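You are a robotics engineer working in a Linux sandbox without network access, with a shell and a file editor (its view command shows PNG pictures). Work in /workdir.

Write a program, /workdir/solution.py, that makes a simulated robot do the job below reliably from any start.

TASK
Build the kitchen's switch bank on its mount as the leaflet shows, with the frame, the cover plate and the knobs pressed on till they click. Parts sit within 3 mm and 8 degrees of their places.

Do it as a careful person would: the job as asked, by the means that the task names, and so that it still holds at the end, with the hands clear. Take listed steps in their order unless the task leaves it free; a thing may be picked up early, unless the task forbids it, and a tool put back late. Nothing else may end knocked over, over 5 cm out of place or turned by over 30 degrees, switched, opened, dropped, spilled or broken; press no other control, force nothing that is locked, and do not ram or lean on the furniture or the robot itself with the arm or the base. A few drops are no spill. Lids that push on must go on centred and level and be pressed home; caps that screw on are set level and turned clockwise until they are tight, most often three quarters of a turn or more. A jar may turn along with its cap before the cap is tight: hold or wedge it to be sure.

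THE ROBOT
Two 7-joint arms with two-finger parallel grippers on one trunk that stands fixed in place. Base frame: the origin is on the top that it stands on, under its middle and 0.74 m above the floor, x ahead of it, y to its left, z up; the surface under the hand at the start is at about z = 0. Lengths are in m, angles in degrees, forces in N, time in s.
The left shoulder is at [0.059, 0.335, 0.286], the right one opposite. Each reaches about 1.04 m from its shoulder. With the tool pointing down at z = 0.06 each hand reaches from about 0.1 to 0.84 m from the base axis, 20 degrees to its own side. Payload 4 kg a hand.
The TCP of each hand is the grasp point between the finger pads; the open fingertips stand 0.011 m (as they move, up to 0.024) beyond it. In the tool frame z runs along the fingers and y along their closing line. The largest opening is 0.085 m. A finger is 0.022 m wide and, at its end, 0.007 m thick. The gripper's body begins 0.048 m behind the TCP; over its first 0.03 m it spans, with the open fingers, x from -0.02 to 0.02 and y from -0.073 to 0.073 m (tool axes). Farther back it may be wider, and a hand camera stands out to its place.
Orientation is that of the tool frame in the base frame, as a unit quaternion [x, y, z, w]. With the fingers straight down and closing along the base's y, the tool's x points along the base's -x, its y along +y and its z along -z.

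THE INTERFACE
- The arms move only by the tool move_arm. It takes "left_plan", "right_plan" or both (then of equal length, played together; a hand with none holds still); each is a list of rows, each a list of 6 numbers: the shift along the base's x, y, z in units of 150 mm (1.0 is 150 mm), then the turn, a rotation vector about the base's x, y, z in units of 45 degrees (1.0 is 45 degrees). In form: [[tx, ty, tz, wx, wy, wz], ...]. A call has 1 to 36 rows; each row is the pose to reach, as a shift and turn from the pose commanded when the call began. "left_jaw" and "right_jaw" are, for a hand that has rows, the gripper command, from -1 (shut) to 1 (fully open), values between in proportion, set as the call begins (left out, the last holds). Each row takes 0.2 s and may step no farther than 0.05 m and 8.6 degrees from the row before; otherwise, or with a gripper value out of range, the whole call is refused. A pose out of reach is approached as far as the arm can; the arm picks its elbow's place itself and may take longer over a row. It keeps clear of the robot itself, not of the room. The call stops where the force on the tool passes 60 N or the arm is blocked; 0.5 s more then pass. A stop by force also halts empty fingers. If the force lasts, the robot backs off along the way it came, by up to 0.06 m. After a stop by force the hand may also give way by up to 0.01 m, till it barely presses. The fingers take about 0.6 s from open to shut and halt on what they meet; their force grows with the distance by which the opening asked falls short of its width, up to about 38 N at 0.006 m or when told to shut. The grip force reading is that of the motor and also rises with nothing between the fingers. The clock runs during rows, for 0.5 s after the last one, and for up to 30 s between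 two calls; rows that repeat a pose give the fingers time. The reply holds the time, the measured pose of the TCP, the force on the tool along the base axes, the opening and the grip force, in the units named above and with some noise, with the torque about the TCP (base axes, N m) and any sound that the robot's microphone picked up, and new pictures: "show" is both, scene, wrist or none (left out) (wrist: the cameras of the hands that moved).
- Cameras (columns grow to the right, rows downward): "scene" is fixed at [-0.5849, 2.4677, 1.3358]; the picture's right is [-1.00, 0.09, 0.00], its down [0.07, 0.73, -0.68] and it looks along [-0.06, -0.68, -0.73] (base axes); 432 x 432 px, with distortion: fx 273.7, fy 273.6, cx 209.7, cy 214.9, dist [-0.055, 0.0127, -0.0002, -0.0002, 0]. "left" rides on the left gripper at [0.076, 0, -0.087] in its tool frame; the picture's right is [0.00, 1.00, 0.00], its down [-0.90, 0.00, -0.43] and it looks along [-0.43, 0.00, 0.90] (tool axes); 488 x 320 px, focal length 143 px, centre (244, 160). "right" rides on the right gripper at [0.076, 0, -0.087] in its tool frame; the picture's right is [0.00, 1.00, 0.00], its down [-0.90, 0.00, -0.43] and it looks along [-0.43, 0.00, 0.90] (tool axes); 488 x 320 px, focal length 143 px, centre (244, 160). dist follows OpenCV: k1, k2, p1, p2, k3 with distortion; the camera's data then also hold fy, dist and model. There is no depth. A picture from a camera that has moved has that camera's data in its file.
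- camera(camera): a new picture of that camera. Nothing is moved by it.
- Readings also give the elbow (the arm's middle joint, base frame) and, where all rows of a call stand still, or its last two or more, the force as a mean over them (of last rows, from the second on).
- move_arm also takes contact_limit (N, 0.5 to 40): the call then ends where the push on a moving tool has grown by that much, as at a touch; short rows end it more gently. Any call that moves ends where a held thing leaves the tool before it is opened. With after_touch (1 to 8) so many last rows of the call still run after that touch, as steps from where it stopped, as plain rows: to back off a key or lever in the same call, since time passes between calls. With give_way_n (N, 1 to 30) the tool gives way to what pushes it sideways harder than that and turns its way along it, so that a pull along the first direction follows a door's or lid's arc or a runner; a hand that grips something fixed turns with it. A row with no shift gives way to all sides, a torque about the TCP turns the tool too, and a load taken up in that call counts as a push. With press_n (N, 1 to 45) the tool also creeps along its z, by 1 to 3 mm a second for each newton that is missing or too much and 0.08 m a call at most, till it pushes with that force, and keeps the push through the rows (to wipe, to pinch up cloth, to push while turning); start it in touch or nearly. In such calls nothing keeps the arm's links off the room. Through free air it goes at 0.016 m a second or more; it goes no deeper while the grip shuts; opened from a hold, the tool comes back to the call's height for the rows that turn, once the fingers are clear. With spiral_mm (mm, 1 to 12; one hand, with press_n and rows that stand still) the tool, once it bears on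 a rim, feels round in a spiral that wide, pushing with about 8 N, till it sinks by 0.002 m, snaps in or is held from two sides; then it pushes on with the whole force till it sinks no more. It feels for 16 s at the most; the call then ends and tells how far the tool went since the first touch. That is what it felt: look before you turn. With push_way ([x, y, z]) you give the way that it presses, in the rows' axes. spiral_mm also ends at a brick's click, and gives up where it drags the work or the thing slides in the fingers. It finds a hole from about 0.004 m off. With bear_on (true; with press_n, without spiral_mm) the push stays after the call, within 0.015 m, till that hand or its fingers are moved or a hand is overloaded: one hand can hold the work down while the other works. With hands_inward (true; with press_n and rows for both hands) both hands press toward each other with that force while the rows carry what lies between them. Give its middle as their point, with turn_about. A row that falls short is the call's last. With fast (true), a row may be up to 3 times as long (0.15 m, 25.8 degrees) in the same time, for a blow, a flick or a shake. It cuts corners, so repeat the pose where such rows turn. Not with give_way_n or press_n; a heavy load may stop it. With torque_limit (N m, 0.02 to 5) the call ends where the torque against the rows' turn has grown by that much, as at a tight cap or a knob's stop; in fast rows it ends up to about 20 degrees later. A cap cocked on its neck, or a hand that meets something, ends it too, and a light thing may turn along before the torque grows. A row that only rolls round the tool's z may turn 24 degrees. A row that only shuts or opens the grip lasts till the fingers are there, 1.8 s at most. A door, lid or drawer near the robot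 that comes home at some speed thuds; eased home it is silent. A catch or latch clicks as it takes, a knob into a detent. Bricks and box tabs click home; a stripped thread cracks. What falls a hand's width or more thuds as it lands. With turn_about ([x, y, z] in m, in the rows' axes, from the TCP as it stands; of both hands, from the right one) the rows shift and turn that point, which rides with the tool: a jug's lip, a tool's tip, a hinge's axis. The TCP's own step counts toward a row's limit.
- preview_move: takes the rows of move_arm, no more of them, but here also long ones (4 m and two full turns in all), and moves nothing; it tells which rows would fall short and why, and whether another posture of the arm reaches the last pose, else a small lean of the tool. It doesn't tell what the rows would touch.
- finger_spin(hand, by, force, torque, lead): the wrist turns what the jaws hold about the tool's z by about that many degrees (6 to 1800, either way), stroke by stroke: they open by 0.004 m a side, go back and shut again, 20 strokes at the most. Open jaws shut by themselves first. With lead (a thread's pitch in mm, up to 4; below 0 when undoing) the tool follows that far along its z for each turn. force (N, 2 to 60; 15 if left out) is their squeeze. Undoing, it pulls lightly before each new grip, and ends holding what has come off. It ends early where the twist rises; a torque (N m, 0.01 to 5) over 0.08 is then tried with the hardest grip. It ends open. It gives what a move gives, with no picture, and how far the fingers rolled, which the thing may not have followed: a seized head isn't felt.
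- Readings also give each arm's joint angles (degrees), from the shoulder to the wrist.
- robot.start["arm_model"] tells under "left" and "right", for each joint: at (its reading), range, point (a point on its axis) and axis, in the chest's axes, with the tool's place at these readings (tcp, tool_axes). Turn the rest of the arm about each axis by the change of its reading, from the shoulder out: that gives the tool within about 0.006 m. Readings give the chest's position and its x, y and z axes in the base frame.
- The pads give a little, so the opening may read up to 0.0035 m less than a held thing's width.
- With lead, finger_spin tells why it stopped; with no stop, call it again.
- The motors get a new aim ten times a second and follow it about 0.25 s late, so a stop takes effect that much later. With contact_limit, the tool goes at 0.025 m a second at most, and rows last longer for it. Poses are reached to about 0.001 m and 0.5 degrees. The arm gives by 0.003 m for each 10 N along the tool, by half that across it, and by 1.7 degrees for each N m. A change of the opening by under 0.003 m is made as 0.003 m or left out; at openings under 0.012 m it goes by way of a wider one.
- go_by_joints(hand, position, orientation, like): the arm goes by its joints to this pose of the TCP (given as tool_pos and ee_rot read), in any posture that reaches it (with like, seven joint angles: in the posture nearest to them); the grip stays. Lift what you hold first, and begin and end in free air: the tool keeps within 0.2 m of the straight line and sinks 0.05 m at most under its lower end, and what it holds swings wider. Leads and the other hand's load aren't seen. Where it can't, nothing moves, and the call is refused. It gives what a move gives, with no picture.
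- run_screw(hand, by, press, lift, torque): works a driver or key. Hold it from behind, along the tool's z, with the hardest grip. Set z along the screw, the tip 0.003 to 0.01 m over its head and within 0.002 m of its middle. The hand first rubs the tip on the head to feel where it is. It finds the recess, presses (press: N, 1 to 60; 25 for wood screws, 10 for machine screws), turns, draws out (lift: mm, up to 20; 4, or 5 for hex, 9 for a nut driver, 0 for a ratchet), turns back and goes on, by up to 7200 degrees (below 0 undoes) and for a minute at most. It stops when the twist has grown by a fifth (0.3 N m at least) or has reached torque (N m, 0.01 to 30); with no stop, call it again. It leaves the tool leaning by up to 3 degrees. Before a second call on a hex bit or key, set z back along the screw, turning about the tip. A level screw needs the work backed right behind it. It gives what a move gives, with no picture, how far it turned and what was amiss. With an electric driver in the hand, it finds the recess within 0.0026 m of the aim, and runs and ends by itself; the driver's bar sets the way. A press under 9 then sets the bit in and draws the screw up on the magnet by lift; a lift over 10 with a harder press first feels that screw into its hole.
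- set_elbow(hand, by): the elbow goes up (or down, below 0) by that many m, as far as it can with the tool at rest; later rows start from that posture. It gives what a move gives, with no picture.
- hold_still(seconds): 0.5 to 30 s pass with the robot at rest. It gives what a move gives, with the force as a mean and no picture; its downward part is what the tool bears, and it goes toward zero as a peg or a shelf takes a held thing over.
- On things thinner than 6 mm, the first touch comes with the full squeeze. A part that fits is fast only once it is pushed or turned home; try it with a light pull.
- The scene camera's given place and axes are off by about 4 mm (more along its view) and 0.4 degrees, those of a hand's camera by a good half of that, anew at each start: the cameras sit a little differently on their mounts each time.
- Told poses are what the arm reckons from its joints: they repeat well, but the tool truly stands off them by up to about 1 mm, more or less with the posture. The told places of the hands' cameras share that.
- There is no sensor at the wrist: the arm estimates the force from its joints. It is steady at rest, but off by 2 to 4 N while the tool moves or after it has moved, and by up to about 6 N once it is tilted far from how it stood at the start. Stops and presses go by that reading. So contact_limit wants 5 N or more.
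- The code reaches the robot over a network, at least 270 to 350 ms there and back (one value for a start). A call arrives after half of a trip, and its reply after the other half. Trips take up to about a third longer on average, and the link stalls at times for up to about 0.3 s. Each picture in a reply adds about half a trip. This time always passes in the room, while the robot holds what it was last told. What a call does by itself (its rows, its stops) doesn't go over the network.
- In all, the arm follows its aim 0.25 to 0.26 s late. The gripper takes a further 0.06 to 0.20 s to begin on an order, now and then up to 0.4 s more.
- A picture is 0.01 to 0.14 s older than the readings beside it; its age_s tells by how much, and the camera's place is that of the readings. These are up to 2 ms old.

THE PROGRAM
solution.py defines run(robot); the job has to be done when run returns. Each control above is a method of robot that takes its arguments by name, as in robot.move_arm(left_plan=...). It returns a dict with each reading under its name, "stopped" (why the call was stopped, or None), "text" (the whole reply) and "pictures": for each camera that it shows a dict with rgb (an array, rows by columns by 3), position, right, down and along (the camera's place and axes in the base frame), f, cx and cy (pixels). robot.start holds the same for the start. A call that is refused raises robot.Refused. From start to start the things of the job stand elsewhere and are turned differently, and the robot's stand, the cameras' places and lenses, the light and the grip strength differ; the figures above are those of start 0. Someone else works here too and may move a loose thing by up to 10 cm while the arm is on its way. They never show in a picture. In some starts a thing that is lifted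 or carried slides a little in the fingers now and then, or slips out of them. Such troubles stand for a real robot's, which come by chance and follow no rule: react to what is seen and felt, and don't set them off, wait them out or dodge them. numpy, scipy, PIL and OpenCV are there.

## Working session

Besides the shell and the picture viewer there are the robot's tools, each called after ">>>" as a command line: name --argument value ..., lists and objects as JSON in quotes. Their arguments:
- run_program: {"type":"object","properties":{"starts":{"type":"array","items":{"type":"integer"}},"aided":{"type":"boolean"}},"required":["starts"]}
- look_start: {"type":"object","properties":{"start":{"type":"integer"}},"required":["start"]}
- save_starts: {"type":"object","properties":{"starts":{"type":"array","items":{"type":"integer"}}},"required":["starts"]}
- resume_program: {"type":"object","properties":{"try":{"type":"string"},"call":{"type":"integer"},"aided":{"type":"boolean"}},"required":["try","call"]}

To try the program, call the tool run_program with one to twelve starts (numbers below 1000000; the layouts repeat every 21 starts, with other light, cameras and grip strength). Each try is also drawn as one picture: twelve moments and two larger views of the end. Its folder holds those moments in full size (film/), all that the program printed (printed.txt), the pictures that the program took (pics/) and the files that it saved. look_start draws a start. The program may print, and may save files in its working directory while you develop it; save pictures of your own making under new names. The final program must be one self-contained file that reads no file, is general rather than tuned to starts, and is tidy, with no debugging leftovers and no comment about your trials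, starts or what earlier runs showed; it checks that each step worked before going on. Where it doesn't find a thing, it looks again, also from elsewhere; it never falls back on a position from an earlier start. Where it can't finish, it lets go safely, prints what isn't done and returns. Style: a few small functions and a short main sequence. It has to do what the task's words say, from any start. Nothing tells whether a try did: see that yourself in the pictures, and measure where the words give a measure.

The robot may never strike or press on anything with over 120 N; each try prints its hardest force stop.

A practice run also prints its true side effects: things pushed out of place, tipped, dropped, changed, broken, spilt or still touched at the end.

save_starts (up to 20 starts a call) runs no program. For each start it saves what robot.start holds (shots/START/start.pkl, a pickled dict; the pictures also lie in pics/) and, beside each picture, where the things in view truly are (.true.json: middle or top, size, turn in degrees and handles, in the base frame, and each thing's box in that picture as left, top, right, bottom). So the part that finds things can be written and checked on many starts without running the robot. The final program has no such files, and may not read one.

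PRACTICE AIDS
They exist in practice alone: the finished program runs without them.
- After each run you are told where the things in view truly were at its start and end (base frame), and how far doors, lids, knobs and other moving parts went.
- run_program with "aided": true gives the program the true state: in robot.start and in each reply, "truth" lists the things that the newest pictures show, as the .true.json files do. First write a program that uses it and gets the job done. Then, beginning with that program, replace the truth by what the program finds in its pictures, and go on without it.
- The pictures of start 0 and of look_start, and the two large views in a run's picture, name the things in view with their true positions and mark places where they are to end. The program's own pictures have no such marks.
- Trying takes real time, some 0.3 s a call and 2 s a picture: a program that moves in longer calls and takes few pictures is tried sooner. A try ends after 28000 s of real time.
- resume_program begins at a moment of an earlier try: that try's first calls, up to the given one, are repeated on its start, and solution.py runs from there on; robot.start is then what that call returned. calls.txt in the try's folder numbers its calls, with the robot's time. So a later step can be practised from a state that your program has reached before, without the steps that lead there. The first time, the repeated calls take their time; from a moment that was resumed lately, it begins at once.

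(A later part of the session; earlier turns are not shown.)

```bash
cd /workdir && cat src/5_grasp.py src/6_bench.py
```

```text
# ---------------------------------------------------------------- choosing a grasp

HOVER = 0.055
PLAY = 14 * MM
LEANS = range(-18, 61, 6)
SYMMETRY = {"cover": [0], "knob": range(0, 360, 15)}


@dataclass(eq=False)
class Grasp:
    """The tool's pose in the thing's frame, the thing's width there, whether the pads hold it square, and their play as they come down."""
    tool: np.ndarray
    width: float
    cost: float
    square: bool = True
    play: float = PLAY

    @property
    def opening(self):
        return self.width + self.play

    def put(self, at):
        return replace(self, tool=at @ self.tool)


def pad(width, lean, lowest):
    """A leaning tool with its pads' lowest corner at a height in mm, and the points of a pad."""
    points = np.array(list(product(np.linspace(-11, 11, 23), [0], np.linspace(-37, 0, 38)))) * MM + (0, 0, fingertip(width * MM))
    tool = tool_pose((0, 0, 0), 0, lean)
    tool = raised(tool, lowest * MM - moved(tool, points)[:, 2].min())
    return tool, moved(tool, points) / MM


def pinch(yaw, width, lowest, band, leans=LEANS, aside=(0,), cost=0.0, square=True):
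    """Grasps with the pads' touch on a band of the thing's height centred, or aside; sizes in mm."""
    grasps = []
    for lean in leans:
        tool, points = pad(width, lean, lowest)
        middle = points[(points[:, 2] > band[0]) & (points[:, 2] < band[1]), 0].mean()
        grasps += [Grasp(pose(yaw=yaw) @ pose(((x - middle) * MM, 0, 0)) @ tool, width * MM, cost + ((lean - 15) / 15) ** 2 + abs(x), square)
                   for x in aside]
    return grasps


@lru_cache
def firm_grasps(kind):
    """Grasps that are good for fitting a part."""
    if kind == "frame":
        return pinch(0, 55, 1.5, (0, 8), range(0, 25, 6)) + pinch(90, 48, 1.5, (0, 8), cost=6)
    if kind == "cover":
        return pinch(90, 57, 4, (0, 21)) + pinch(-90, 57, 4, (0, 21))
    if kind == "knob":
        return pinch(0, 21, 2.5, (0, 14), aside=(-4, 0, 4))
    return pinch(0, 32, 18, (23, 31), aside=(-4, 0, 4)) + pinch(90, 24, 18, (23, 31), aside=(-4, 0, 4), cost=2)


@lru_cache
def loose_grasps(kind, rest):
    """Grasps that are good enough to take a part out of a tight spot."""
    thing, grasps = resting(kind, rest), []
    if kind in LUMPS:
        yaws, width, play, aside = ([90], 52, 32 * MM, span(60, 30)) if thing.long else (range(0, 180, 15), 36, 20 * MM, [0])
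        grasps = [replace(grasp, play=play, cost=grasp.cost / 6 + 2 * lowest) for yaw, lowest in product(yaws, np.arange(2.5, 27, 3))
                  for grasp in pinch(yaw, width, lowest, (0, lowest + 10), aside=aside, square=False)]
    elif thing.long:
        grasps = [replace(grasp, square=not thing.upset) for grasp in firm_grasps(kind)]
    else:
        lowests, band = ((18, 22), (23, 31)) if kind in MODULES and not thing.upset else ((2.5, 6), (0, 14))
        for yaw, lowest in product(range(0, 360 if thing.upset else 15 if kind == "knob" else 180, 15), lowests):
            width = np.ptp(thing.put(pose(yaw=-yaw)).corners[:, 1]) / MM + (kind == "knob")
            grasps += pinch(yaw, width, lowest, band, aside=(-5, 0, 5), square=False, cost=3 * (yaw % 90 > 0) + (lowest - lowests[0]) / 2)
    return [grasp.put(inv(thing.at)) for grasp in grasps]


@lru_cache
def turning_grasps(kind, rest):
    """Grasps from a slant for a quarter turn toward upright: they clear the table with the part on its side and on its end."""
    sides, clear = ([(0, 21, 21)], 1.2) if kind == "knob" else ([(0, 32, 24), (90, 24, 32)], 2.8)
    end, grasps = resting(kind, rest if rest == "head down" else "upright"), []
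    for (yaw, width, thick), lean in product(sides, (-42, -30, -18, 48, 60, 72)):
        tool, points = pad(width, lean, clear if kind == "knob" or end.upset else 14)
        x = clear - thick / 2 - points[:, 0].min() if lean > 0 else thick / 2 - clear - points[:, 0].max()
        grasps.append(Grasp(inv(end.at) @ pose(yaw=yaw) @ pose((x * MM, 0, 0)) @ tool, width * MM, 0, False))
    return grasps


def pushes(thing, aside=(0, 0, 0), width=0, yaws=range(0, 360, 15)):
    """Ways of setting the fingertips on a part's top, so many mm apart and aside of its middle."""
    spot, top = pose(np.multiply(aside, MM)) @ thing.footing, resting(thing.kind, thing.rest).corners[:, 2].max() / MM
    return [replace(grasp, play=0).put(inv(thing.at) @ spot @ pose(yaw=yaw)) for yaw in yaws for grasp in pinch(0, width, top, (top - 1, top + 0.5))]


@dataclass(eq=False)
class Stand:
    """Where the tool takes or leaves a thing, the shift from there to where it hovers, and the arm's posture as it hovers."""
    thing: Thing
    tool: np.ndarray
    lift: np.ndarray
    joints: np.ndarray
    cost: float


def stands(thing, grasp, obstacles, near, slants=(0, 0.06), turns=None):
    """The ways of coming down on a thing with this grasp, the best first; a slant comes in from the wrist's side."""
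    found = []
    for turn in turns or SYMMETRY.get(thing.kind, (0, 180)):
        tool = thing.at @ pose(yaw=turn) @ grasp.tool
        if tool[2, 2] > -0.2 or abs(tool[2, 1]) > 0.3 or not in_reach(tool):
            continue
        snug = gaps([tool], hand_points(round(grasp.width / MM)), obstacles).min() + 2 * MM
        for slant in slants if snug > 0.5 * MM else ():
            lift = pose(yaw=yaw_of(tool))[:3, :3] @ (-slant, 0, HOVER)
            path = [pose(lift * share) @ tool for share in np.linspace(0, 1, 7)]
            gap = min(snug, gaps(path, hand_points(round(grasp.opening / MM)), obstacles).min())
            joints, cost = posture_for(path[-1], near, 1 / 150) if gap > 0.5 * MM and all(map(in_reach, path)) else (None, 0)
            if joints is not None:
                cost += posture_for(raised(tool, -8 * MM), joints, 1 / 30)[1] + max(0, 6 - gap / MM) ** 2 / 3 + 3 * bool(slant)
                found.append(Stand(thing, tool, pose(lift), joints, cost))
                if gap > min(snug, 6 * MM) - MM:
                    break
    return sorted((stand for stand in found if stand.cost < np.inf), key=lambda stand: stand.cost)


def swings(thing, obstacles, near):
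    """Ways of turning a long part end over end in its place, the best first: grasp, stand, and the tool's further poses.

    The hand lifts one end till the part hangs past the upright, stands the other end on the table and lowers the part round that.
    """
    wide, long, high = np.ptp(resting(thing.kind, "upright").corners, axis=0)
    between_pads, found = pose((long / 2 - 0.022, 0, high / 2)), []
    for yaw, lean in product((90, -90), (54, 42)):
        grasp, = pinch(0, wide / MM, 1.5, (0, high / MM), [lean], [between_pads[0, 3] / MM], square=False)
        place, tools = thing.footing @ pose(yaw=yaw), []
        for angle in (15, 35, 55, 75, 95, 115, 130, 145, 160, 177):
            far_end = (long * (min(angle / 115, 1) - 0.5), 0, high / 2 * abs(np.cos(np.radians(angle))) + 0.01 * (angle < 115))
            part = place @ pose(far_end, pitch=-angle) @ pose((long / 2, 0, -high / 2))
            tools.append(part @ between_pads @ pose(pitch=(160 - lean) * max(0, angle - 115) / 62) @ inv(between_pads) @ grasp.tool)
        grasp = grasp.put(inv(thing.at) @ place)
        for stand in stands(thing, grasp, obstacles, near, [0], [0]):
            chain = list(accumulate(tools, lambda last, tool: posture_for(tool, last[0], 1 / 10) if last[1] < np.inf else last,
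                                    initial=(stand.joints, stand.cost)))
            D('swing', yaw, lean, np.array([cost for _, cost in chain]), gaps(tools, hand_points(round(wide / MM)), obstacles).min(1) * 1e3)
            if max(cost for _, cost in chain[1:]) < 25 and gaps(tools, hand_points(round(wide / MM)), obstacles).min() > 2 * MM:
                found.append((sum(cost for _, cost in chain), grasp, stand, tools))
    return [way[1:] for way in sorted(found, key=lambda way: way[0])]


@dataclass(eq=False)
class Carry:
    """How a thing gets from where it is to another place."""
    grasp: Grasp
    take: Stand
    leave: Stand
    cost: float


def choose(bench, things, places, grasps):
    """The best way of carrying one of the things to one of the places, or None."""
    best, round_places = None, bench.obstacles(things[0] if len(things) == 1 else None)
    for grasp, place in product(sorted(grasps, key=lambda grasp: grasp.cost), places):
        if best and grasp.cost + 4 > best.cost:
            break
        for leave, thing in product(stands(place, replace(grasp, play=PLAY), round_places, bench.hand.joints, [0])[:1], things):
            for take in stands(thing, grasp, bench.obstacles(thing), leave.joints):
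                cost = grasp.cost + take.cost + leave.cost + bench.bad_luck(take) + bench.bad_luck(leave)
                if best is None or cost < best.cost:
                    best = Carry(grasp, take, leave, cost)
    return best


# ---------------------------------------------------------------- the bench

CAMERA = np.array([0.076, 0, -0.087])
LEAFLET_ROW = block(330, 2000, -200, 0, x=165).put(pose((0.43, 0.3, 0), pitch=-54))
ARM_BASE = block(0, 0, 0, 100, 60, 330, 60)
STRAY_PARTS = block(3000, 3000, -100, 40)
FIRST_LOOKS = [(0.28, 0.5), (0.28, 0.25), (0.25, 0.7), (0.3, 0.05)]
WIDE_LOOKS = [(-0.11, 0.2, -45), (0.05, 0.24, -90), (0.2, 0.22, 0), (0.17, 0, 0), (0.2, -0.22, 0), (0.05, -0.22, 90), (-0.11, -0.2, 60)]
CLOSE_LOOKS = [(0.02, -0.12), (0.1, 0), (0.02, 0.12)]


def leaflet_plan(mount):
    """The parts in their places, in the order of the leaflet's steps; the slots count from the mount's blue end."""
    slots = (3.5 - np.arange(8)) * PITCH
    modules = ["dimmer"] * 4 + ["white"] * 2 + ["red", "orange"]
    return [thing.put(mount) for thing in (
        Thing("frame", pose((0, 0, 0.04))),
        *(Thing(kind, pose((0, y, 0.0255), 90)) for kind, y in zip(modules, slots)),
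        Thing("cover", pose((0, 0, 0.04))),
        *(Thing("knob", pose((0, y, 0.062))) for y in slots[:4]))]


class Bench:
    """What is known of the bench: what is built, what is still to be fitted, the loose parts and what else is in the way."""

    def __init__(self, hand):
        self.hand = hand
        self.built, self.todo, self.loose = [], [], []
        self.tried, self.handled, self.searched, self.frame_rest = [], [], [], "upright"
        self.fixed, self.foreign = [block(3000, 3000, -100, 110), LEAFLET_ROW], None
        self.wide_views, self.close_views = [], []
        self.mount = self.floor = None

    def blockers(self, but=None):
        return ROBOT_BOXES + boxes_of(thing for thing in self.built + self.loose if thing is not but)

    def obstacles(self, but=None):
        return self.fixed + self.blockers(but)

    def bad_luck(self, stand):
        """The extra cost of a grasp that is like those tried in vain."""
        return 10 * sum(apart(stand.tool, tool) < 0.015 and turn_of(inv(tool) @ stand.tool).magnitude() < 0.3 for tool in self.tried)

    def tries_at(self, thing):
        return sum(apart(thing.at, other.at) < 0.03 and thing.rest == other.rest for other in self.handled)

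    def expects(self, thing):
        """Whether a faint find is likely true: at the first survey, or where an untouched part of its family stood before."""
        return self.floor is None or not self.tries_at(thing) and any(
            family_of(other) == family_of(thing) and apart(other.at, thing.at) < 4 * MM for other in self.loose)

    def go(self, target, joints=None):
        self.hand.travel(target, self.obstacles() + [STRAY_PARTS], joints)

    def look_from(self, eye, facing, tilt=10):
        """A view from about this place, as a list that is empty where the arm can't get there."""
        away = np.r_[(eye - SHOULDER)[:2], 0]
        eye = eye + away * max(0, 0.13 / norm(away) - 1)
        options = []
        for turn, lean in product(range(-120, 121, 15), (5, 15, 25, 35, 45)):
            tool = tool_pose(eye, facing + turn, lean) @ pose(-CAMERA)
            joints, cost = posture_for(tool, self.hand.joints)
            if joints is not None and gaps([tool], self.hand.points(), self.obstacles() + [STRAY_PARTS]).min() > 0.015:
                options.append((cost + (turn / 35) ** 2 + ((lean - tilt) / 12) ** 2, tool))
        for _, tool in sorted(options, key=lambda option: option[0])[:4]:
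            with suppress(Trouble):
                self.go(tool)
                return [self.hand.look()]
        return []

    def look_wide(self, shift=(0, 0)):
        return [view for x, y, facing in WIDE_LOOKS for view in self.look_from(np.r_[self.mount[:2, 3] + (x, y) + shift, 0.28], facing)]

    def look_near(self, spot):
        return [view for angle in (0, 120, 240) for view in self.look_from(moved(pose(spot, angle), np.array([[0.08, 0, 0.195]]))[0], angle, 35)]

    def look_again(self, earlier_views):
        self.hand.grip(0.085)
        views = []
        for earlier in earlier_views:
            with suppress(Trouble):
                self.go(earlier.tool, earlier.joints)
                views.append(self.hand.look(earlier))
        return views

    def first_survey(self):
        views = []
        for x, y in FIRST_LOOKS:
            if self.mount is None:
                views += self.look_from(np.array([x, y, 0.36]), 0)
                self.mount = find_mount(views)
        if self.mount is None:
            raise Trouble("the mount was not found")
        self.wide_views = self.look_wide()
        self.close_views = [view for xy in CLOSE_LOOKS for view in self.look_from(np.r_[self.mount[:2, 3] + xy, 0.26], 0, 25)]
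        views += self.wide_views + self.close_views
        self.hand.camera_error, self.mount = calibrate(views, self.mount)
        D('cal', self.hand.camera_error * 1e3, six(self.mount))
        self.built, self.todo = [Thing("mount", self.mount)], leaflet_plan(self.mount)
        self.take_stock(views)

    def take_stock(self, views):
        """Find the leaflet and the parts still to be fitted: the large ones, what has changed, the upright ones, then any others.

        Tells whether all of them stand upright on the table.
        """
        chart, found = Chart(views, self.mount), []

        def taken():
            return boxes_of(self.built + found) + ROBOT_BOXES

        def missing(family):
            return sum(family_of(goal) == family for goal in self.todo) - sum(family_of(thing) == family for thing in found)

        def find(family, count):
            return [thing for merit, thing in chart.find(family, taken(), count) if merit > (-0.3 if self.expects(thing) else 0)]

        leaflet = find("leaflet", 1)
        found += leaflet
        found += find("cover", missing("cover"))
        found += [replace(frame, rest=self.frame_rest) for frame in find("frame", missing("frame"))]
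        clouds = [cloud for cloud in chart.lumps(taken(), boxes_of(self.built + found[len(leaflet):]), boxes_of(self.handled))
                  if not lump(cloud).long or any(map(missing, LONG_PARTS))]
        self.loose += map(lump, clouds)
        for cloud in clouds:
            D('lump', len(cloud), cloud.mean(0) * 1e3, cloud.min(0) * 1e3, cloud.max(0) * 1e3)
            small = not lump(cloud).long and cloud[:, 2].min() < 0.017
            found.append(small and self.examine(cloud.mean(0), views, taken()) or lump(cloud))
        for family in ("module", "knob"):
            found += find(family, missing(family))
        for family, kind in (("module", "white"), ("knob", "knob")) * 2:
            ruled_out = taken() + self.fixed[2:] + [self.foreign, ARM_BASE] + boxes_of(self.searched[-8:])
            if missing(family) > 0 and self.foreign and (guess := chart.likeliest(kind, ruled_out, self.handled + self.todo[:1])):
                part = self.examine(guess.middle, views, taken())
                (found if part else self.searched).append(part or guess)
        complete = all(missing(family) <= 0 for family in FAMILIES)
        self.loose = [chart.named(thing, boxes_of(self.built + leaflet) + ROBOT_BOXES) for thing in found[len(leaflet):]
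                      if thing.kind not in LUMPS or not complete]
        D('found', ' '.join('%s%s(%.0f,%.0f,%.0f)' % (t.kind, '/' + t.rest if t.upset else '', *t.footing[:2, 3] * 1e3, yaw_of(t.footing)) for t in found))
        self.floor = chart.floor
        clutter = chart.clutter(taken() + [block(0, 0, 0, 10, radius=130)])
        row = LEAFLET_ROW.put(pose((0, self.mount[1, 3] - 1.72, 0))) if leaflet else LEAFLET_ROW
        self.fixed, self.foreign = [TABLE, clutter, row] + boxes_of(leaflet), clutter if complete else self.foreign
        return complete and not any(thing.upset for thing in self.loose)

    def examine(self, spot, views, blockers):
        """Make out from close by which small part lies on the table at this spot, or None."""
        D('examine', spot * 1e3)
        kinds = {"white" if goal.kind in ("red", "orange") else goal.kind for goal in self.todo} & {"white", "dimmer", "knob"}
        views = self.look_near(spot * (1, 1, 0)) + sorted(views, key=lambda view: norm(view.eye - spot))[:3]
        return Chart(views, self.mount).recognise(spot, sorted(kinds), blockers)

    def free_places(self, thing, rest):
        """Up to six spots with room for this thing, near it and within easy reach; for each, the ways it could rest there."""
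        step, yaws, spine = (6, range(0, 180, 15), span(110, 36)) if thing.long else (12, [0], np.zeros(1))
        spots = np.vstack([rigid(self.floor[::step, ::step].reshape(-1, 3), turn_of(pose(yaw=yaw))) for yaw in yaws])
        obstacles = [box for box in self.obstacles(None if thing.kind == "lump" else thing) if box is not TABLE]
        room = depth_in(obstacles, moved(spots, (np.outer(spine, (0, 1, 0)) + (0, 0, 4)) * MM)).min(1)
        cost = (norm(spots[:, :3, 3] - thing.at[:3, 3], axis=1) + 2 * np.abs(norm(spots[:, :2, 3] - SHOULDER[:2], axis=1) - 0.33)
                - 5 * room.clip(0, 0.07))
        chosen = []
        for spot in spots[np.argsort(cost)][room[np.argsort(cost)] > 0.04]:
            if all(apart(spot, other) > 0.06 for other in chosen):
                chosen.append(spot)
        return [[resting(thing.kind, rest).put(spot @ pose(yaw=yaw)) for yaw in range(0, 360, 180 if thing.long else 45)] for spot in chosen[:6]]
```

```bash
cd /workdir && cat src/7_work.py; cat dev.py
```

```text
# ---------------------------------------------------------------- handling the parts

DROP = 6.5 * MM
AWKWARD = 17
ATTEMPTS = 20


def approach(bench, grasp, stand):
    """Go over a loose thing and look at it again; gives the tool's pose for the grasp."""
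    hand = bench.hand
    bench.tried.append(stand.tool)
    bench.handled.append(stand.thing)
    hand.grip(grasp.opening)
    bench.go(stand.lift @ stand.tool, stand.joints)
    if stand.thing.kind in LUMPS or (stand.thing.kind, stand.thing.rest) == ("knob", "flat"):
        return stand.tool
    seen, score = locate([hand.look()], stand.thing, bench.blockers(stand.thing), (12, 12), 6)
    D('hover', six(inv(stand.thing.footing) @ seen.footing), score, truth(hand, seen))
    if score < 0.08 or apart(seen.footing, stand.thing.footing) > 4 * MM:
        raise Trouble("it is no longer where it was")
    return seen.at @ inv(stand.thing.at) @ stand.tool


def take(bench, grasp, stand):
    """Grip a loose thing, see how it sits in the fingers, and lift it."""
    hand, thing = bench.hand, stand.thing
    D('==', thing.kind, thing.rest, six(thing.footing), 'width', grasp.width, 'lean', np.degrees(np.arcsin(stand.tool[2, 0])), 'cost', stand.cost)
    tool = approach(bench, grasp, stand)
    try:
        arrived = hand.feel(stand.lift @ tool, tool, limit=8)
        say(hand, 'down', tool)
        if not arrived or hand.at[2, 3] > tool[2, 3] + 1.5 * MM:
            raise Trouble("the fingers did not get round it")
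        hand.grip(0)
        say(hand, 'shut', tool)
        if not THINNEST < hand.opening < grasp.width + 12 * MM or grasp.square and abs(hand.opening - grasp.width) > 3 * MM:
            raise Trouble("the fingers did not get hold of it")
        held = replace(thing, at=hand.at @ pose((inv(hand.at) @ tool)[:3, 3] * (1, 0, 1)) @ inv(grasp.tool))
        if grasp.square:
            held, share = refit([hand.look()], held, (2, 0.2, 0.05, 0.05, 0.05, 0.1), bench.blockers(thing),
                                pivot=pose(hand.at[:3, 3], yaw_of(hand.at)))
            D('held0', six(grasp.tool @ inv(hand.at) @ held.at), share)
            if share < 0.35 and thing.long:
                raise Trouble("it sits wrongly in the fingers")
        load = held.put(inv(hand.at))
        if not hand.feel(raised(tool, 0.01), limit=8):
            raise Trouble("it is stuck")
    except Trouble:
        let_go(hand, grasp, stand)
        raise
    bench.loose.remove(thing)
    hand.load = load
    hand.feel(stand.lift @ tool, limit=20)
    hand.check_load()


def let_go(hand, grasp, stand):
    hand.grip(max(grasp.width + PLAY, hand.opening + 4 * MM))
    hand.load = None
    hand.move(stand.lift @ hand.aim)


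def set_down(bench, grasp, stand):
    bench.go(stand.lift @ stand.tool, stand.joints)
    bench.hand.feel(raised(stand.tool, -0.025 if stand.thing.kind in LUMPS else -1 * MM), limit=6)
    say(bench.hand, 'set down', stand.tool)
    let_go(bench.hand, grasp, stand)


def put_aside(bench, carry):
    """Lay a held small part on an open place, and a long one where it came from."""
    thing = carry.take.thing
    places = [] if thing.long or not bench.hand.load else sum(bench.free_places(thing, thing.rest)[:3], [])
    options = [stand for place in places for stand in stands(place, carry.grasp, bench.obstacles(), bench.hand.joints, [0])]
    for stand in sorted(options, key=lambda stand: stand.cost)[:3] + [carry.take]:
        with suppress(Trouble):
            if bench.hand.load:
                set_down(bench, carry.grasp, stand)


def line_up(bench, grasp, stand):
    """Look at the held part and at what it goes onto; gives the tool's pose that puts it in its place."""
    hand, place = bench.hand, stand.tool @ inv(grasp.tool)
    view = hand.look()
    hand.check_load()
    held = hand.load.put(hand.at)
    if held.kind in LONG_PARTS:
        held, share = refit([view], held, (0.3, 0.2, 4, 0.1, 1.5, 0.1), reaches=(6, 4, 3, 2, 1.5, 1.5),
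                            pivot=pose(hand.at[:3, 3] + 0.015 * hand.at[:3, 2], yaw_of(hand.at)))
        D('held', six(inv(hand.load.put(hand.at).at) @ held.at), share)
    marks = [thing for thing in bench.built if thing.kind in ("mount", "frame", "cover")]
    shift, share = fit([view], marks, (2, 2, 0.3, 0.1, 0.1, 0.5), boxes_of([held] + [thing for thing in bench.built if thing not in marks]), place)
    D('ref', six(inv(place) @ shift @ place), share, truth(hand, held))
    if share > 0.5:
        place = pose((*(shift @ place)[:2, 3], place[2, 3]), yaw_of(shift @ place))
    return place @ inv(held.at) @ hand.at


def press_home(hand, grasp, tool):
    """Press the held part onto its seat, and if the fingers only slide on it, press on its top; tells whether it clicked."""
    clicks, above = hand.clicks, raised(tool, np.ptp(hand.load.put(tool).corners[:, 2]) + 3 * MM)
    hand.move(hand.at, rest=10, press_n=30, push_way=DOWN)
    say(hand, 'press', tool)
    hand.check_load()
    if hand.clicks == clicks and hand.at[2, 3] < tool[2, 3] + 2 * MM:
        hand.grip(grasp.opening)
        hand.move(above)
        hand.grip(grasp.width - 12 * MM)
        hand.feel(tool, limit=6)
        hand.move(hand.at, rest=10, press_n=38, push_way=DOWN)
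        say(hand, 'press top', tool)
        hand.move(above)
        hand.grip(grasp.opening)
        if hand.clicks == clicks:
            hand.feel(tool, limit=8)
            hand.grip(0)
    return hand.clicks > clicks


def seat(bench, grasp, stand):
    """Lower the held part onto its seat, feeling round for it if it lands early; all but the modules are pressed till they click."""
    hand, module = bench.hand, stand.thing.kind in MODULES
    bench.go(stand.lift @ stand.tool, stand.joints)
    hand.feel(raised(line_up(bench, grasp, stand), 0.028 if module else 0.018), limit=10)
    tool, clicks = line_up(bench, grasp, stand), hand.clicks
    hand.move(raised(tool, hand.at[2, 3] - tool[2, 3]), rest=1)
    hand.move(tool, contact_limit=6)
    say(hand, 'insert', tool)
    if hand.at[2, 3] > tool[2, 3] + 3.5 * MM:
        hand.move(hand.at, rest=10, press_n=10, push_way=DOWN, spiral_mm=4)
        say(hand, 'spiral', tool)
    hand.check_load()
    if not (hand.at[2, 3] < tool[2, 3] + 9 * MM if module else hand.clicks > clicks or press_home(hand, grasp, tool)):
        hand.check_load()
        if stand.thing.kind == "frame" and hand.at[2, 3] < tool[2, 3] + 1 * MM:
            bench.frame_rest = "head down"
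        hand.move(raised(hand.at, HOVER + tool[2, 3] - hand.at[2, 3]))
        raise Trouble("it did not go onto its seat")
    let_go(hand, grasp, stand)


def in_place(bench, goal, views):
    """Whether the pictures show this module in its place."""
    blockers = boxes_of(bench.built)
    seen, score = search(views, goal, [span(4, 1), span(4, 1), span(14, 1), [0], [0], [0]], blockers)
    D('placed', six(inv(goal.at) @ seen.at), score, search(views, goal, [[0]] * 6, blockers)[1], truth(bench.hand, goal))
    return score > 0.25 and apart(seen.at, goal.at) < 7 * MM


def ranked(bench, thing, grasps):
    """The grasps that are possible on a thing, the best first: cost, grasp and stand."""
    obstacles = bench.obstacles(thing)
    return sorted(((grasp.cost + stand.cost + bench.bad_luck(stand), grasp, stand) for grasp in grasps
                   for stand in stands(thing, grasp, obstacles, bench.hand.joints, turns=[0])), key=lambda way: way[0])


def touch(bench, grasp, stand):
    """Set the fingertips on a thing's top; tells whether they met it."""
    hand, slack = bench.hand, 0.015 if stand.thing.kind in LUMPS else 0.005
    hand.grip(grasp.width)
    bench.go(stand.lift @ stand.tool, stand.joints)
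    hand.feel(raised(stand.tool, -slack), limit=6)
    say(hand, 'touch', stand.tool)
    return hand.reply["stopped"] and apart(hand.at, stand.tool) < slack + 1 * MM


def press_again(bench):
    """After a pop, press on all that had clicked; a knob that is not felt is to be fitted anew."""
    hand = bench.hand
    hand.pops = 0
    for thing in [thing for thing in bench.built[1:] if thing.kind not in MODULES]:
        for _, grasp, stand in ranked(bench, thing, pushes(thing, width=37, yaws=(90, -90)) if thing.long else pushes(thing))[:1]:
            D('== again', thing.kind)
            with suppress(Trouble):
                if touch(bench, grasp, stand):
                    hand.move(hand.at, rest=10, press_n=35, push_way=DOWN)
                elif thing.kind == "knob":
                    bench.built.remove(thing)
                    bench.todo.append(thing)
                hand.move(stand.lift @ hand.at)


def drag(bench, thing):
    """Draw a part that the fingers can't get round into the open, pressing near its top's trailing edge; tells whether there was a way."""
    hand, obstacles, shifts = bench.hand, bench.obstacles(thing), []
    for yaw, length in product(range(0, 360, 20), (0.025, 0.045, 0.07)):
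        shift = pose(yaw=yaw)[:3, 0] * length
        way = np.linspace(thing.corners, thing.corners + shift, 7) * (1, 1, 0) + (0, 0, 4 * MM)
        room = depth_in([box for box in obstacles if box is not TABLE], way).min(1)
        if room[1:].min() > min(room[0], 2 * MM) and room[-1] > 2 * MM:
            shifts.append((min(room[-1], 0.03) + 0.3 * min(norm((way[-1].mean(0) - SHOULDER)[:2]), 0.25), shift))
    touches = [(aside, *way) for aside in product((-5, 0, 5), (-5, 0, 5), [0]) for way in ranked(bench, thing, pushes(thing, aside))[:3]]
    for _, shift in sorted(shifts, key=lambda pair: -pair[0]):
        for *_, grasp, stand in sorted(touches, key=lambda touch: touch[1] + 2 * shift @ touch[0] / norm(shift)):
            ends = [pose(shift) @ stand.tool, stand.lift @ pose(shift) @ stand.tool]
            if all(len(postures(end)[0]) for end in ends) and gaps(ends, hand_points(0), obstacles).min() > 2 * MM:
                D('== drag', thing.kind, six(thing.footing), shift[:2], 'lean', np.degrees(np.arcsin(stand.tool[2, 0])), yaw_of(stand.tool))
                bench.tried.append(stand.tool)
                bench.handled.append(thing)
                if touch(bench, grasp, stand):
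                    hand.move(raised(hand.at, -2 * MM), pose(shift) @ raised(hand.at, -2 * MM), step=0.003)
                    say(hand, 'dragged', stand.tool)
                hand.move(stand.lift @ hand.at)
                return True
    return False


def turn_over(bench, grasp, stand, tools):
    """Swing a long part end over end."""
    take(bench, grasp, stand)
    for tool in tools:
        arrived = bench.hand.feel(tool, limit=20)
        say(bench.hand, 'swing', tool)
        bench.hand.check_load()
        if not arrived:
            break
    let_go(bench.hand, grasp, stand)
    bench.frame_rest = "upright"


def staging(bench, thing, grasps, rest, onward):
    """A way of setting a part to rest at an open place; onward keeps those of the places that serve the next step. Or None."""
    costs = {grasp: grasp.cost + stand.cost + bench.bad_luck(stand)
             for grasp in grasps for stand in stands(thing, grasp, bench.obstacles(thing), bench.hand.joints)[:1]}
    for worse, places in product((12, np.inf), bench.free_places(thing, rest) if costs else ()):
        carry = choose(bench, [thing], onward(places), [grasp for grasp, cost in costs.items() if cost < min(costs.values()) + worse])
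        if carry:
            D('stage', rest, six(carry.leave.thing.footing), 'lean', np.degrees(np.arcsin(carry.leave.tool[2, 0])))
            return carry
    return None


def way_up(bench, thing):
    """A way of turning an upset small part a quarter turn toward upright, or else of moving a part to where it can be turned. Or None."""
    obstacles, near = bench.obstacles(thing), bench.hand.joints

    def turnable(places):
        return [place for place in places if thing.kind in LUMPS or (swings(place, obstacles, near) if thing.long else any(
            stands(place, grasp, obstacles, near) for grasp in turning_grasps(place.kind, place.rest)))]

    step = (("flat" if thing.kind == "knob" else "edgeways"), turnable) if thing.rest == "head down" else ("upright", list)
    turn = thing.kind in (*MODULES, "knob") and staging(bench, thing, turning_grasps(thing.kind, thing.rest), *step)
    return turn or staging(bench, thing, loose_grasps(thing.kind, thing.rest), thing.rest, turnable)


def way_in(bench, things, place):
    """A way of carrying one of the parts to its place, or where that is awkward, to an open place from where it is easy. Or None."""
    def handy(places):
        onward = choose(bench, places[:4], [place], firm_grasps(place.kind))
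        return [onward.take.thing] if onward and onward.cost < AWKWARD else []

    ways = [choose(bench, things, [place], firm_grasps(place.kind))]
    if not ways[0] or ways[0].cost > AWKWARD:
        ways += islice(filter(None, (staging(bench, thing, loose_grasps(thing.kind, "upright"), "upright", handy) for thing in things)), 1)
    return min(filter(None, ways), key=lambda way: way.cost, default=None)


def next_things(bench, goal):
    """The loose things to choose from: first a dropped part, which may be in the way, unless that has been tried often."""
    upset = sorted((thing for thing in bench.loose if thing.upset), key=lambda thing: bench.tries_at(thing) + 2 * (thing.kind == "lump"))
    ready = [thing for thing in bench.loose if thing.kind == goal.kind and not thing.upset]
    return ready if ready and (not upset or bench.tries_at(upset[0]) > 3) else upset[:1]


def try_part(bench, goal, things):
    """Fit a part and tell that it is seated, or else only bring one nearer to where and how it can be taken for that."""
    if not things:
        raise Trouble("it was not found")
    place, upset = goal.put(pose((0, 0, DROP * (goal.kind in MODULES)))), things[0].upset
    for swing in swings(things[0], bench.obstacles(things[0]), bench.hand.joints) if upset and things[0].kind in LONG_PARTS else ():
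        if bench.bad_luck(swing[1]) < 20:
            turn_over(bench, *swing)
            return False
    carry = way_up(bench, things[0]) if upset else way_in(bench, things, place)
    doubtful = not carry or (bench.tries_at(things[0]) % 3 == 2 if upset else goal.kind == "knob" and carry.cost > AWKWARD)
    if doubtful and drag(bench, things[0]):
        return False
    if not carry:
        bench.handled.append(things[0])
        raise Trouble("it can't be reached")
    take(bench, carry.grasp, carry.take)
    try:
        HOOK(bench, carry)
        (seat if carry.leave.thing is place else set_down)(bench, carry.grasp, carry.leave)
    except Trouble:
        bench.tried.append(carry.leave.tool)
        put_aside(bench, carry)
        raise
    left = carry.leave.thing
    if left.rest != "upright" and not bench.tries_at(left):
        bench.loose.append(left)
        return try_part(bench, goal, [left])
    return left is place


def fit_part(bench, goal):
    """Get one part into its place, looking over the bench again after every mishap or move."""
    bench.tried, bench.handled, bench.searched = [], [], []
    for attempt in range(ATTEMPTS):
        seated, things = False, next_things(bench, goal)
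        try:
            seated = try_part(bench, goal, things)
        except (Trouble, bench.hand.robot.Refused) as why:
            print(f"{goal.kind}: {why}")
            D('TROUBLE', why)
        close = bench.look_again(bench.close_views)
        if seated and (goal.kind not in MODULES or in_place(bench, goal, close)):
            bench.close_views = close
            return
        wide = bench.look_again(bench.wide_views)
        others = bench.look_wide(pose(yaw=137 * attempt)[:2, 0] * 0.05) if not things or attempt % 4 == 3 else []
        D('STOCK')
        if len(close + wide + others) > 3 and bench.take_stock(close + wide + others):
            bench.close_views, bench.wide_views = close, wide
    raise Trouble(f"the {goal.kind} could not be fitted")


def run(robot):
    bench = Bench(Hand(robot))
    park_right_arm(robot)
    try:
        bench.first_survey()
        while bench.todo:
            fit_part(bench, bench.todo[0])
            bench.built.append(bench.todo.pop(0))
            AFTER(bench)
            if bench.hand.pops:
                press_again(bench)
        print("The switch bank is built.")
    except Trouble as why:
        print(f"Not finished: {why}. Still to be fitted: {', '.join(goal.kind for goal in bench.todo) or 'everything'}.")
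    bench.look_again(bench.wide_views[:1])

_run = run
def run(robot):
    import pickle, time, traceback, sys
    log = [('start', {}, robot.start)]
    class Spy:
        start = robot.start
        Refused = robot.Refused
        def __getattr__(s, name):
            def call(**kw):
                try:
                    r = getattr(robot, name)(**kw)
                except robot.Refused as e:
                    log.append((name, kw, {'refused': str(e)})); D('REFUSED', name, e); raise
                log.append((name, kw, r)); _N[0] += 1
                return r
            return call
    t0 = time.time()
    try:
        _run(Spy())
    finally:
        pickle.dump(log, open('log.pkl', 'wb'))
        D('real time', round(time.time() - t0))
        open('dev.txt', 'w').write('\n'.join(_L) + '\n')
_L = []; _N = [0]
def D(*a):
    with np.printoptions(precision=2, suppress=True, linewidth=200):
        _L.append('[%d] ' % _N[0] + ' '.join(str(round(x, 4)) if isinstance(x, float) else str(x) for x in a))
SPIRAL = {}
def OFF(goal): return np.eye(4)
_KIND={'dimmer module':'dimmer','white switch':'white','red switch':'red','orange indicator':'orange','grid frame':'frame','cover plate':'cover','dimmer knob':'knob'}
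def six(T): return np.r_[T[:3,3]*1e3, turn_of(T).as_rotvec(degrees=True)]
def say(hand, what, tool=None):
    r=hand.reply
    D(what, 'tcp', np.array(r['left_tool_pos'])*1e3, 'F', r['left_ft_force'], 'w', r['left_grip_width'], '' if tool is None else 'off %s' % np.round((hand.at[:3,3]-tool[:3,3])*1e3,1), (r['stopped'] or '')[:160].replace('stopped in row','row').replace('the force on the tool changed by as much as','F'), r.get('heard',''))
def truth(hand, thing):
    return [(u['centre'],u['yaw'],u['tilt']) for u in hand.reply.get('truth',[]) if u['name'] in _KIND and norm(np.array(u['centre'][:2])-thing.footing[:2,3])<.013] or ''
def HOOK(bench, carry): pass
def SC(*a): pass
def AFTER(bench): pass
```

```bash
cd /workdir && cat tl.py | head -30; grep -n "TROUBLE" runs/030_start*/dev.txt | cut -c1-140 | head -50
```

```text
"""timeline of a dev run: python tl.py RUN a b [extra keys]"""
import sys,re
run,a,b=sys.argv[1],int(sys.argv[2]),int(sys.argv[3]); keys='==|TROUBLE|DROP|found|examine|stage|REFUSED'+''.join('|'+k for k in sys.argv[4:])
last=set()
for l in open(f'runs/{run}/dev.txt'):
    m=re.match(r'\[(\d+)\] ',l)
    if m and a<=int(m[1])<=b and re.match(r'\[\d+\] (%s)'%keys,l):
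        l=re.sub(r' +',' ',l.strip()).replace('/upright','')
        if '] found' in l:
            it=(l+' ').split('] found ')[1].replace('long lump','longlump').replace('head down','headdown').split()
            def key(s):
                m=re.match(r'(.*)\((-?\d+),(-?\d+)',s); return m[1],int(m[2]),int(m[3])
            new=[s for s in it if not any(key(s)[0]==k[0] and abs(key(s)[1]-k[1])+abs(key(s)[2]-k[2])<6 for k in last)]
            gone=[k for k in last if not any(key(s)[0]==k[0] and abs(key(s)[1]-k[1])+abs(key(s)[2]-k[2])<6 for s in it)]
            last={key(s) for s in it}; l=f'[{m[1]}] found +'+' '.join(new)+' -'+' '.join('%s(%d,%d)'%k for k in gone)
        print(re.sub(r'(\d\d\.\d)\d+',r'\1',l)[:200])
runs/030_start11/dev.txt:146:[393] TROUBLE it slipped out of the fingers
runs/030_start11/dev.txt:190:[515] TROUBLE it slipped out of the fingers
runs/030_start14/dev.txt:25:[62] TROUBLE dropped for practice
runs/030_start14/dev.txt:45:[112] TROUBLE the fingers did not get round it
runs/030_start14/dev.txt:65:[164] TROUBLE the fingers did not get round it
runs/030_start14/dev.txt:180:[553] TROUBLE dropped for practice
runs/030_start14/dev.txt:227:[672] TROUBLE dropped for practice
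runs/030_start16/dev.txt:25:[72] TROUBLE dropped for practice
runs/030_start16/dev.txt:135:[397] TROUBLE dropped for practice
runs/030_start16/dev.txt:200:[575] TROUBLE dropped for practice
runs/030_start16/dev.txt:264:[753] TROUBLE dropped for practice
runs/030_start16/dev.txt:285:[807] TROUBLE it is no longer where it was
runs/030_start16/dev.txt:329:[933] TROUBLE dropped for practice
runs/030_start16/dev.txt:423:[1181] TROUBLE dropped for practice
runs/030_start16/dev.txt:443:[1232] TROUBLE it is stuck
runs/030_start16/dev.txt:463:[1294] TROUBLE it is stuck
runs/030_start16/dev.txt:483:[1353] TROUBLE it is stuck
runs/030_start16/dev.txt:503:[1434] TROUBLE it is stuck
runs/030_start3/dev.txt:26:[68] TROUBLE dropped for practice
runs/030_start3/dev.txt:101:[288] TROUBLE dropped for practice
runs/030_start3/dev.txt:200:[579] TROUBLE dropped for practice
runs/030_start3/dev.txt:215:[619] TROUBLE the arm was stopped on its way
runs/030_start3/dev.txt:230:[659] TROUBLE the arm was stopped on its way
runs/030_start3/dev.txt:304:[878] TROUBLE dropped for practice
runs/030_start3/dev.txt:319:[916] TROUBLE it is no longer where it was
runs/030_start3/dev.txt:389:[1129] TROUBLE it slipped out of the fingers
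runs/030_start3/dev.txt:404:[1163] TROUBLE it slipped out of the fingers
runs/030_start3/dev.txt:448:[1272] TROUBLE dropped for practice
runs/030_start5/dev.txt:61:[160] TROUBLE dropped for practice
runs/030_start5/dev.txt:145:[389] TROUBLE dropped for practice
runs/030_start7/dev.txt:95:[263] TROUBLE it slipped out of the fingers
runs/030_start7/dev.txt:145:[409] TROUBLE dropped for practice
runs/030_start7/dev.txt:265:[760] TROUBLE it slipped out of the fingers
runs/030_start7/dev.txt:392:[1113] TROUBLE it slipped out of the fingers
runs/030_start7/dev.txt:411:[1183] TROUBLE it slipped out of the fingers
```

```bash
cd /workdir && cat exp_drop3.py; cat remarks.py; cat calls.py; cat pics.py; cat ends.py
```

```text
_dice = []
def HOOK(bench, carry):
    """practice only: drop some parts on purpose"""
    hand = bench.hand
    if not _dice: _dice.append(np.random.default_rng(int(abs(bench.loose[0].at[1, 3]) * 1e5) + SEED)); _dice.append(set())
    dice, done = _dice
    goal = bench.todo[0]
    if carry.leave.thing.at[2, 3] < 0.03 or goal in done or goal.kind not in DROP_KINDS: return
    done.add(goal)
    if dice.random() > 0.25: return
    a, b = hand.at, carry.leave.lift @ carry.leave.tool
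    share = dice.choice([0.7, 0.85, 1.0, 1.0])
    if share > 0.5: bench.go(pose(np.r_[(a - b)[:2, 3] * (1 - share) + dice.normal(0, 0.01, 2), 0.005]) @ b)
    elif share: bench.go(pose(np.r_[(b - a)[:2, 3] * share, 0.06 * share]) @ a)
    tip = Rot.from_rotvec(np.r_[dice.normal(0, 14, 2), 0] * (0.15 if goal.kind in ('frame', 'cover') else 1), degrees=True)
    hand.move(rigid(hand.at[:3, 3] + (0, 0, 0.004), tip * turn_of(hand.at)))
    hand.move(pose(np.r_[dice.normal(0, 0.01, 2), 0.005]) @ hand.at, step=0.01, opening=carry.grasp.opening + 0.01)
    hand.load = None
    hand.move(raised(hand.at, 0.04))
    D('DROP', goal.kind, share, six(hand.at)[:3])
    raise Trouble('dropped for practice')
SEED = 21
DROP_KINDS = MODULES + ('knob',)
import sys,glob,pickle,re
for pre in sys.argv[1:]:
  for d in sorted(glob.glob(f'runs/{pre}*')):
    try: log=[e for e in pickle.load(open(d+'/log.pkl','rb')) if 'refused' not in e[2]]
    except Exception as e: print(d,e); continue
    for i,(n,kw,r) in enumerate(log):
        for l in r['text'].split('\n'):
            if not re.match(r'(clock|left_|right_|chest|left joints allow|heard: snap|picture|truth|stopped in row \d+ \(left hand\): the force on the tool changed)',l) and 'spiral' not in l and l.strip():
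                print(d[5:],i,n[:6],[round(x*1e3) for x in r['left_tool_pos']],l[:170])
import sys
from lib import *
run=sys.argv[1]; a,b=int(sys.argv[2]),int(sys.argv[3])
log=[e for e in getlog(run) if 'refused' not in e[2]]
for i in range(a,min(b+1,len(log))):
    n,kw,r=log[i]
    k={x:y for x,y in kw.items() if x not in('left_plan','orientation','like','hand','position')}
    print(i,n[:6],k,'t%.0f'%r['clock'],np.array(r['left_tool_pos'])*1e3,'w%.1f'%(r['left_grip_width']*1e3),'gf',r['left_grip_force'],'F',r['left_ft_force'],(r['stopped'] or '')[:200],r.get('heard') or '')
"""python pics.py RUN:call RUN:call ... [x0,y0,x1,y1 crop]; shows the picture of that call (or the next one)"""
import sys,cv2,numpy as np
from lib import getlog
args=sys.argv[1:]; crop=None
if ',' in args[-1]: crop=list(map(int,args.pop().split(',')))
ims=[];logs={};run=None
for a in args:
    if ':' in a: run,c=a.split(':')
    else: c=a
    if run not in logs: logs[run]=[e for e in getlog(run) if 'refused' not in e[2]]
    log=logs[run]; c=int(c)
    while not log[c][2].get('pictures',{}).get('left'): c+=1
    im=log[c][2]['pictures']['left']['rgb'][...,::-1].copy()
    if crop: im=cv2.resize(im[crop[1]:crop[3],crop[0]:crop[2]],(488,int(488*(crop[3]-crop[1])/(crop[2]-crop[0]))),interpolation=cv2.INTER_CUBIC)
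    cv2.putText(im,f'{run[-7:]}:{c}',(3,14),0,.5,(0,255,255),1); ims.append(im)
while len(ims)%3 and len(ims)>3: ims.append(ims[0]*0)
cv2.imwrite('v/a.png',np.vstack([np.hstack(ims[i:i+3]) for i in range(0,len(ims),3)]))
"""python ends.py PREFIX: the mount in the last hand pictures of each try"""
import sys,glob,json,re,cv2,numpy as np
from lib import *
ims=[]
for d in sorted(glob.glob(f'runs/{sys.argv[1]}_start*'),key=lambda d:int(d.split('start')[1])):
    run=d.split('/')[1]; ns=pic_numbers(run); M=find_mount([pic_view(run,n) for n in ns[1:3]])
    P=np.stack(np.meshgrid(np.arange(-.06,.06,.0007),np.arange(.16,-.16,-.0007),[.062],indexing='ij'),-1)[:,:,0]; Q=moved(M,P.reshape(-1,3))
    v=max((pic_view(run,n) for n in ns[-4:]),key=lambda v:v.sees(Q[::37]).mean()-norm(v.eye-M[:3,3]))
    im=v.sample(v.project(Q).reshape(*P.shape[:2],2))[:,:,::-1].astype(np.uint8).copy()
    cv2.putText(im,run,(3,14),0,.5,(0,255,255),1); ims.append(im)
tile(ims,3)
```

```bash
cd /workdir && OMP_NUM_THREADS=1 python tl.py 030_start3 570 760 shut hover | head -30; OMP_NUM_THREADS=1 python calls.py 030_start3 610 621 | cut -c1-300;  OMP_NUM_THREADS=1 python calls.py 030_start3 652 660 | cut -c1-300
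```

```text
[571] shut tcp [220.7 674.8 43.6] F [0.7, -2.8, 2.0] w 0.032 off [ 0.5 -0.2 0.3]
[579] DROP white 0.7 [236.1 532.3 183.9]
[579] TROUBLE dropped for practice
[603] examine [139.0 357.7 23.0]
[612] found +leaflet(512,509,-2) cover(450,511,1) white/edgeways(141,357,28) red(448,721,49) orange(328,718,98) white(375,600,50) knob(149,301,0) knob(218,226,0) knob(139,489,0) knob(477,258,0) -
[612] stage upright [372.7 294.8 0. 0. 0. 45. ] lean -30.0
[612] == white edgeways [140.7 356.8 0. -0. 0. 28.2] width 0.024 lean 54.0 cost 10.1
[616] REFUSED go_by_joints it found no way there; nothing moved
[619] TROUBLE the arm was stopped on its way
[645] examine [140.5 357.8 21.3]
[653] found + -
[653] stage upright [372.7 294.8 0. 0. 0. 45. ] lean -30.0
[653] == white edgeways [140.6 357.0 0. -0. 0. 27.5] width 0.024 lean 54.0 cost 10.9
[657] REFUSED go_by_joints it found no way there; nothing moved
[659] TROUBLE the arm was stopped on its way
[685] examine [140.5 357.8 21.2]
[693] found + -
[693] stage upright [372.7 294.8 0. 0. 0. 45. ] lean -30.0
[693] == drag white [140.7 356.9 0. -0. 0. 28.2] [0.01 0.07] lean 42.0 -166.7
[740] examine [152.8 426.3 20.4]
[749] found +white/edgeways(153,426,27) -white/edgeways(141,357)
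[749] stage edgeways [108.7 654.8 -0. -0. -0. 135. ] lean 24.0
[749] == white edgeways [153.0 425.6 0. 0. 0. 26.8] width 0.0399 lean 24.0 cost 3.3602
[752] hover [ 0.63 -0.01 0. -0. -0. 1.22] 0.3209 [([0.152, 0.425, 0.016], 28.0, 84)]
[754] shut tcp [158.4 427.9 28.4] F [0.9, -1.6, 0.5] w 0.0378 off [ 0.1 -0.5 0.7]
610 go_by_ {} t2085 [130.8 201.6  92.3] w85.0 gf 0.1 F [2.8, 0.0, -2.3]  
611 go_by_ {} t2086 [145.9 223.3  80.4] w85.0 gf 0.0 F [3.0, -0.2, -2.8]  
612 move_a {'show': 'wrist'} t2087 [145.6 223.4  80.2] w85.0 gf 0.0 F [3.1, -0.1, -2.6]  
613 move_a {'left_jaw': -0.10588235294117654} t2102 [145.6 223.3  80.2] w38.2 gf 0.1 F [3.1, -0.1, -2.5]  
614 go_by_ {} t2105 [104.6 146.8 156.2] w38.2 gf 0.1 F [2.3, 0.3, -2.5]  
615 go_by_ {} t2114 [158.2 258.5 139.9] w38.2 gf 0.1 F [3.0, 0.0, -4.2]  
616 go_by_ {} t2122 [188.  312.6 170.2] w38.2 gf 0.0 F [1.8, 1.8, -4.1]  
617 move_a {} t2123 [171.4 323.9 122.3] w38.2 gf 0.1 F [3.1, 1.5, -4.4]  
618 move_a {} t2124 [154.4 335.9  88.9] w38.2 gf 0.0 F [2.9, 1.1, -3.4]  
619 move_a {} t2126 [154.4 335.5 118.8] w38.2 gf 0.1 F [3.7, 0.8, -3.1]  
620 move_a {'left_jaw': 1.0} t2128 [156.6 334.1 118.7] w85.4 gf 0.2 F [7.9, -2.4, -2.4]  
621 go_by_ {} t2131 [182.7 311.4 143.2] w85.0 gf 0.0 F [2.7, 1.9, -2.7]  
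652 go_by_ {} t2240 [147.7 225.   79.6] w85.0 gf 0.1 F [1.6, 0.2, -1.6]  
653 move_a {'show': 'wrist'} t2240 [147.7 224.9  80.4] w85.0 gf 0.0 F [1.7, 0.3, -1.6]  
654 move_a {'left_jaw': -0.10588235294117654} t2255 [147.7 224.9  80.4] w37.4 gf 0.0 F [1.7, 0.4, -1.6]  
655 go_by_ {} t2259 [280.4 247.8 149. ] w37.4 gf 0.0 F [1.0, 0.4, -2.6]  
656 go_by_ {} t2267 [212.5 320.6 125.3] w37.4 gf 0.0 F [2.3, 1.8, -3.2]  
657 go_by_ {} t2276 [244.9 337.4 132.5] w37.4 gf 0.0 F [2.3, 1.1, -3.0]  
658 move_a {} t2277 [153.8 338.3  83.8] w37.4 gf 0.0 F [2.9, 1.8, -2.7]  
659 move_a {} t2279 [154.2 338.4 113.8] w37.4 gf 0.0 F [2.5, 1.0, -2.3]  
660 move_a {'left_jaw': 1.0} t2281 [156.2 337.9 112. ] w85.0 gf 0.0 F [7.7, 0.2, -4.9]  
```

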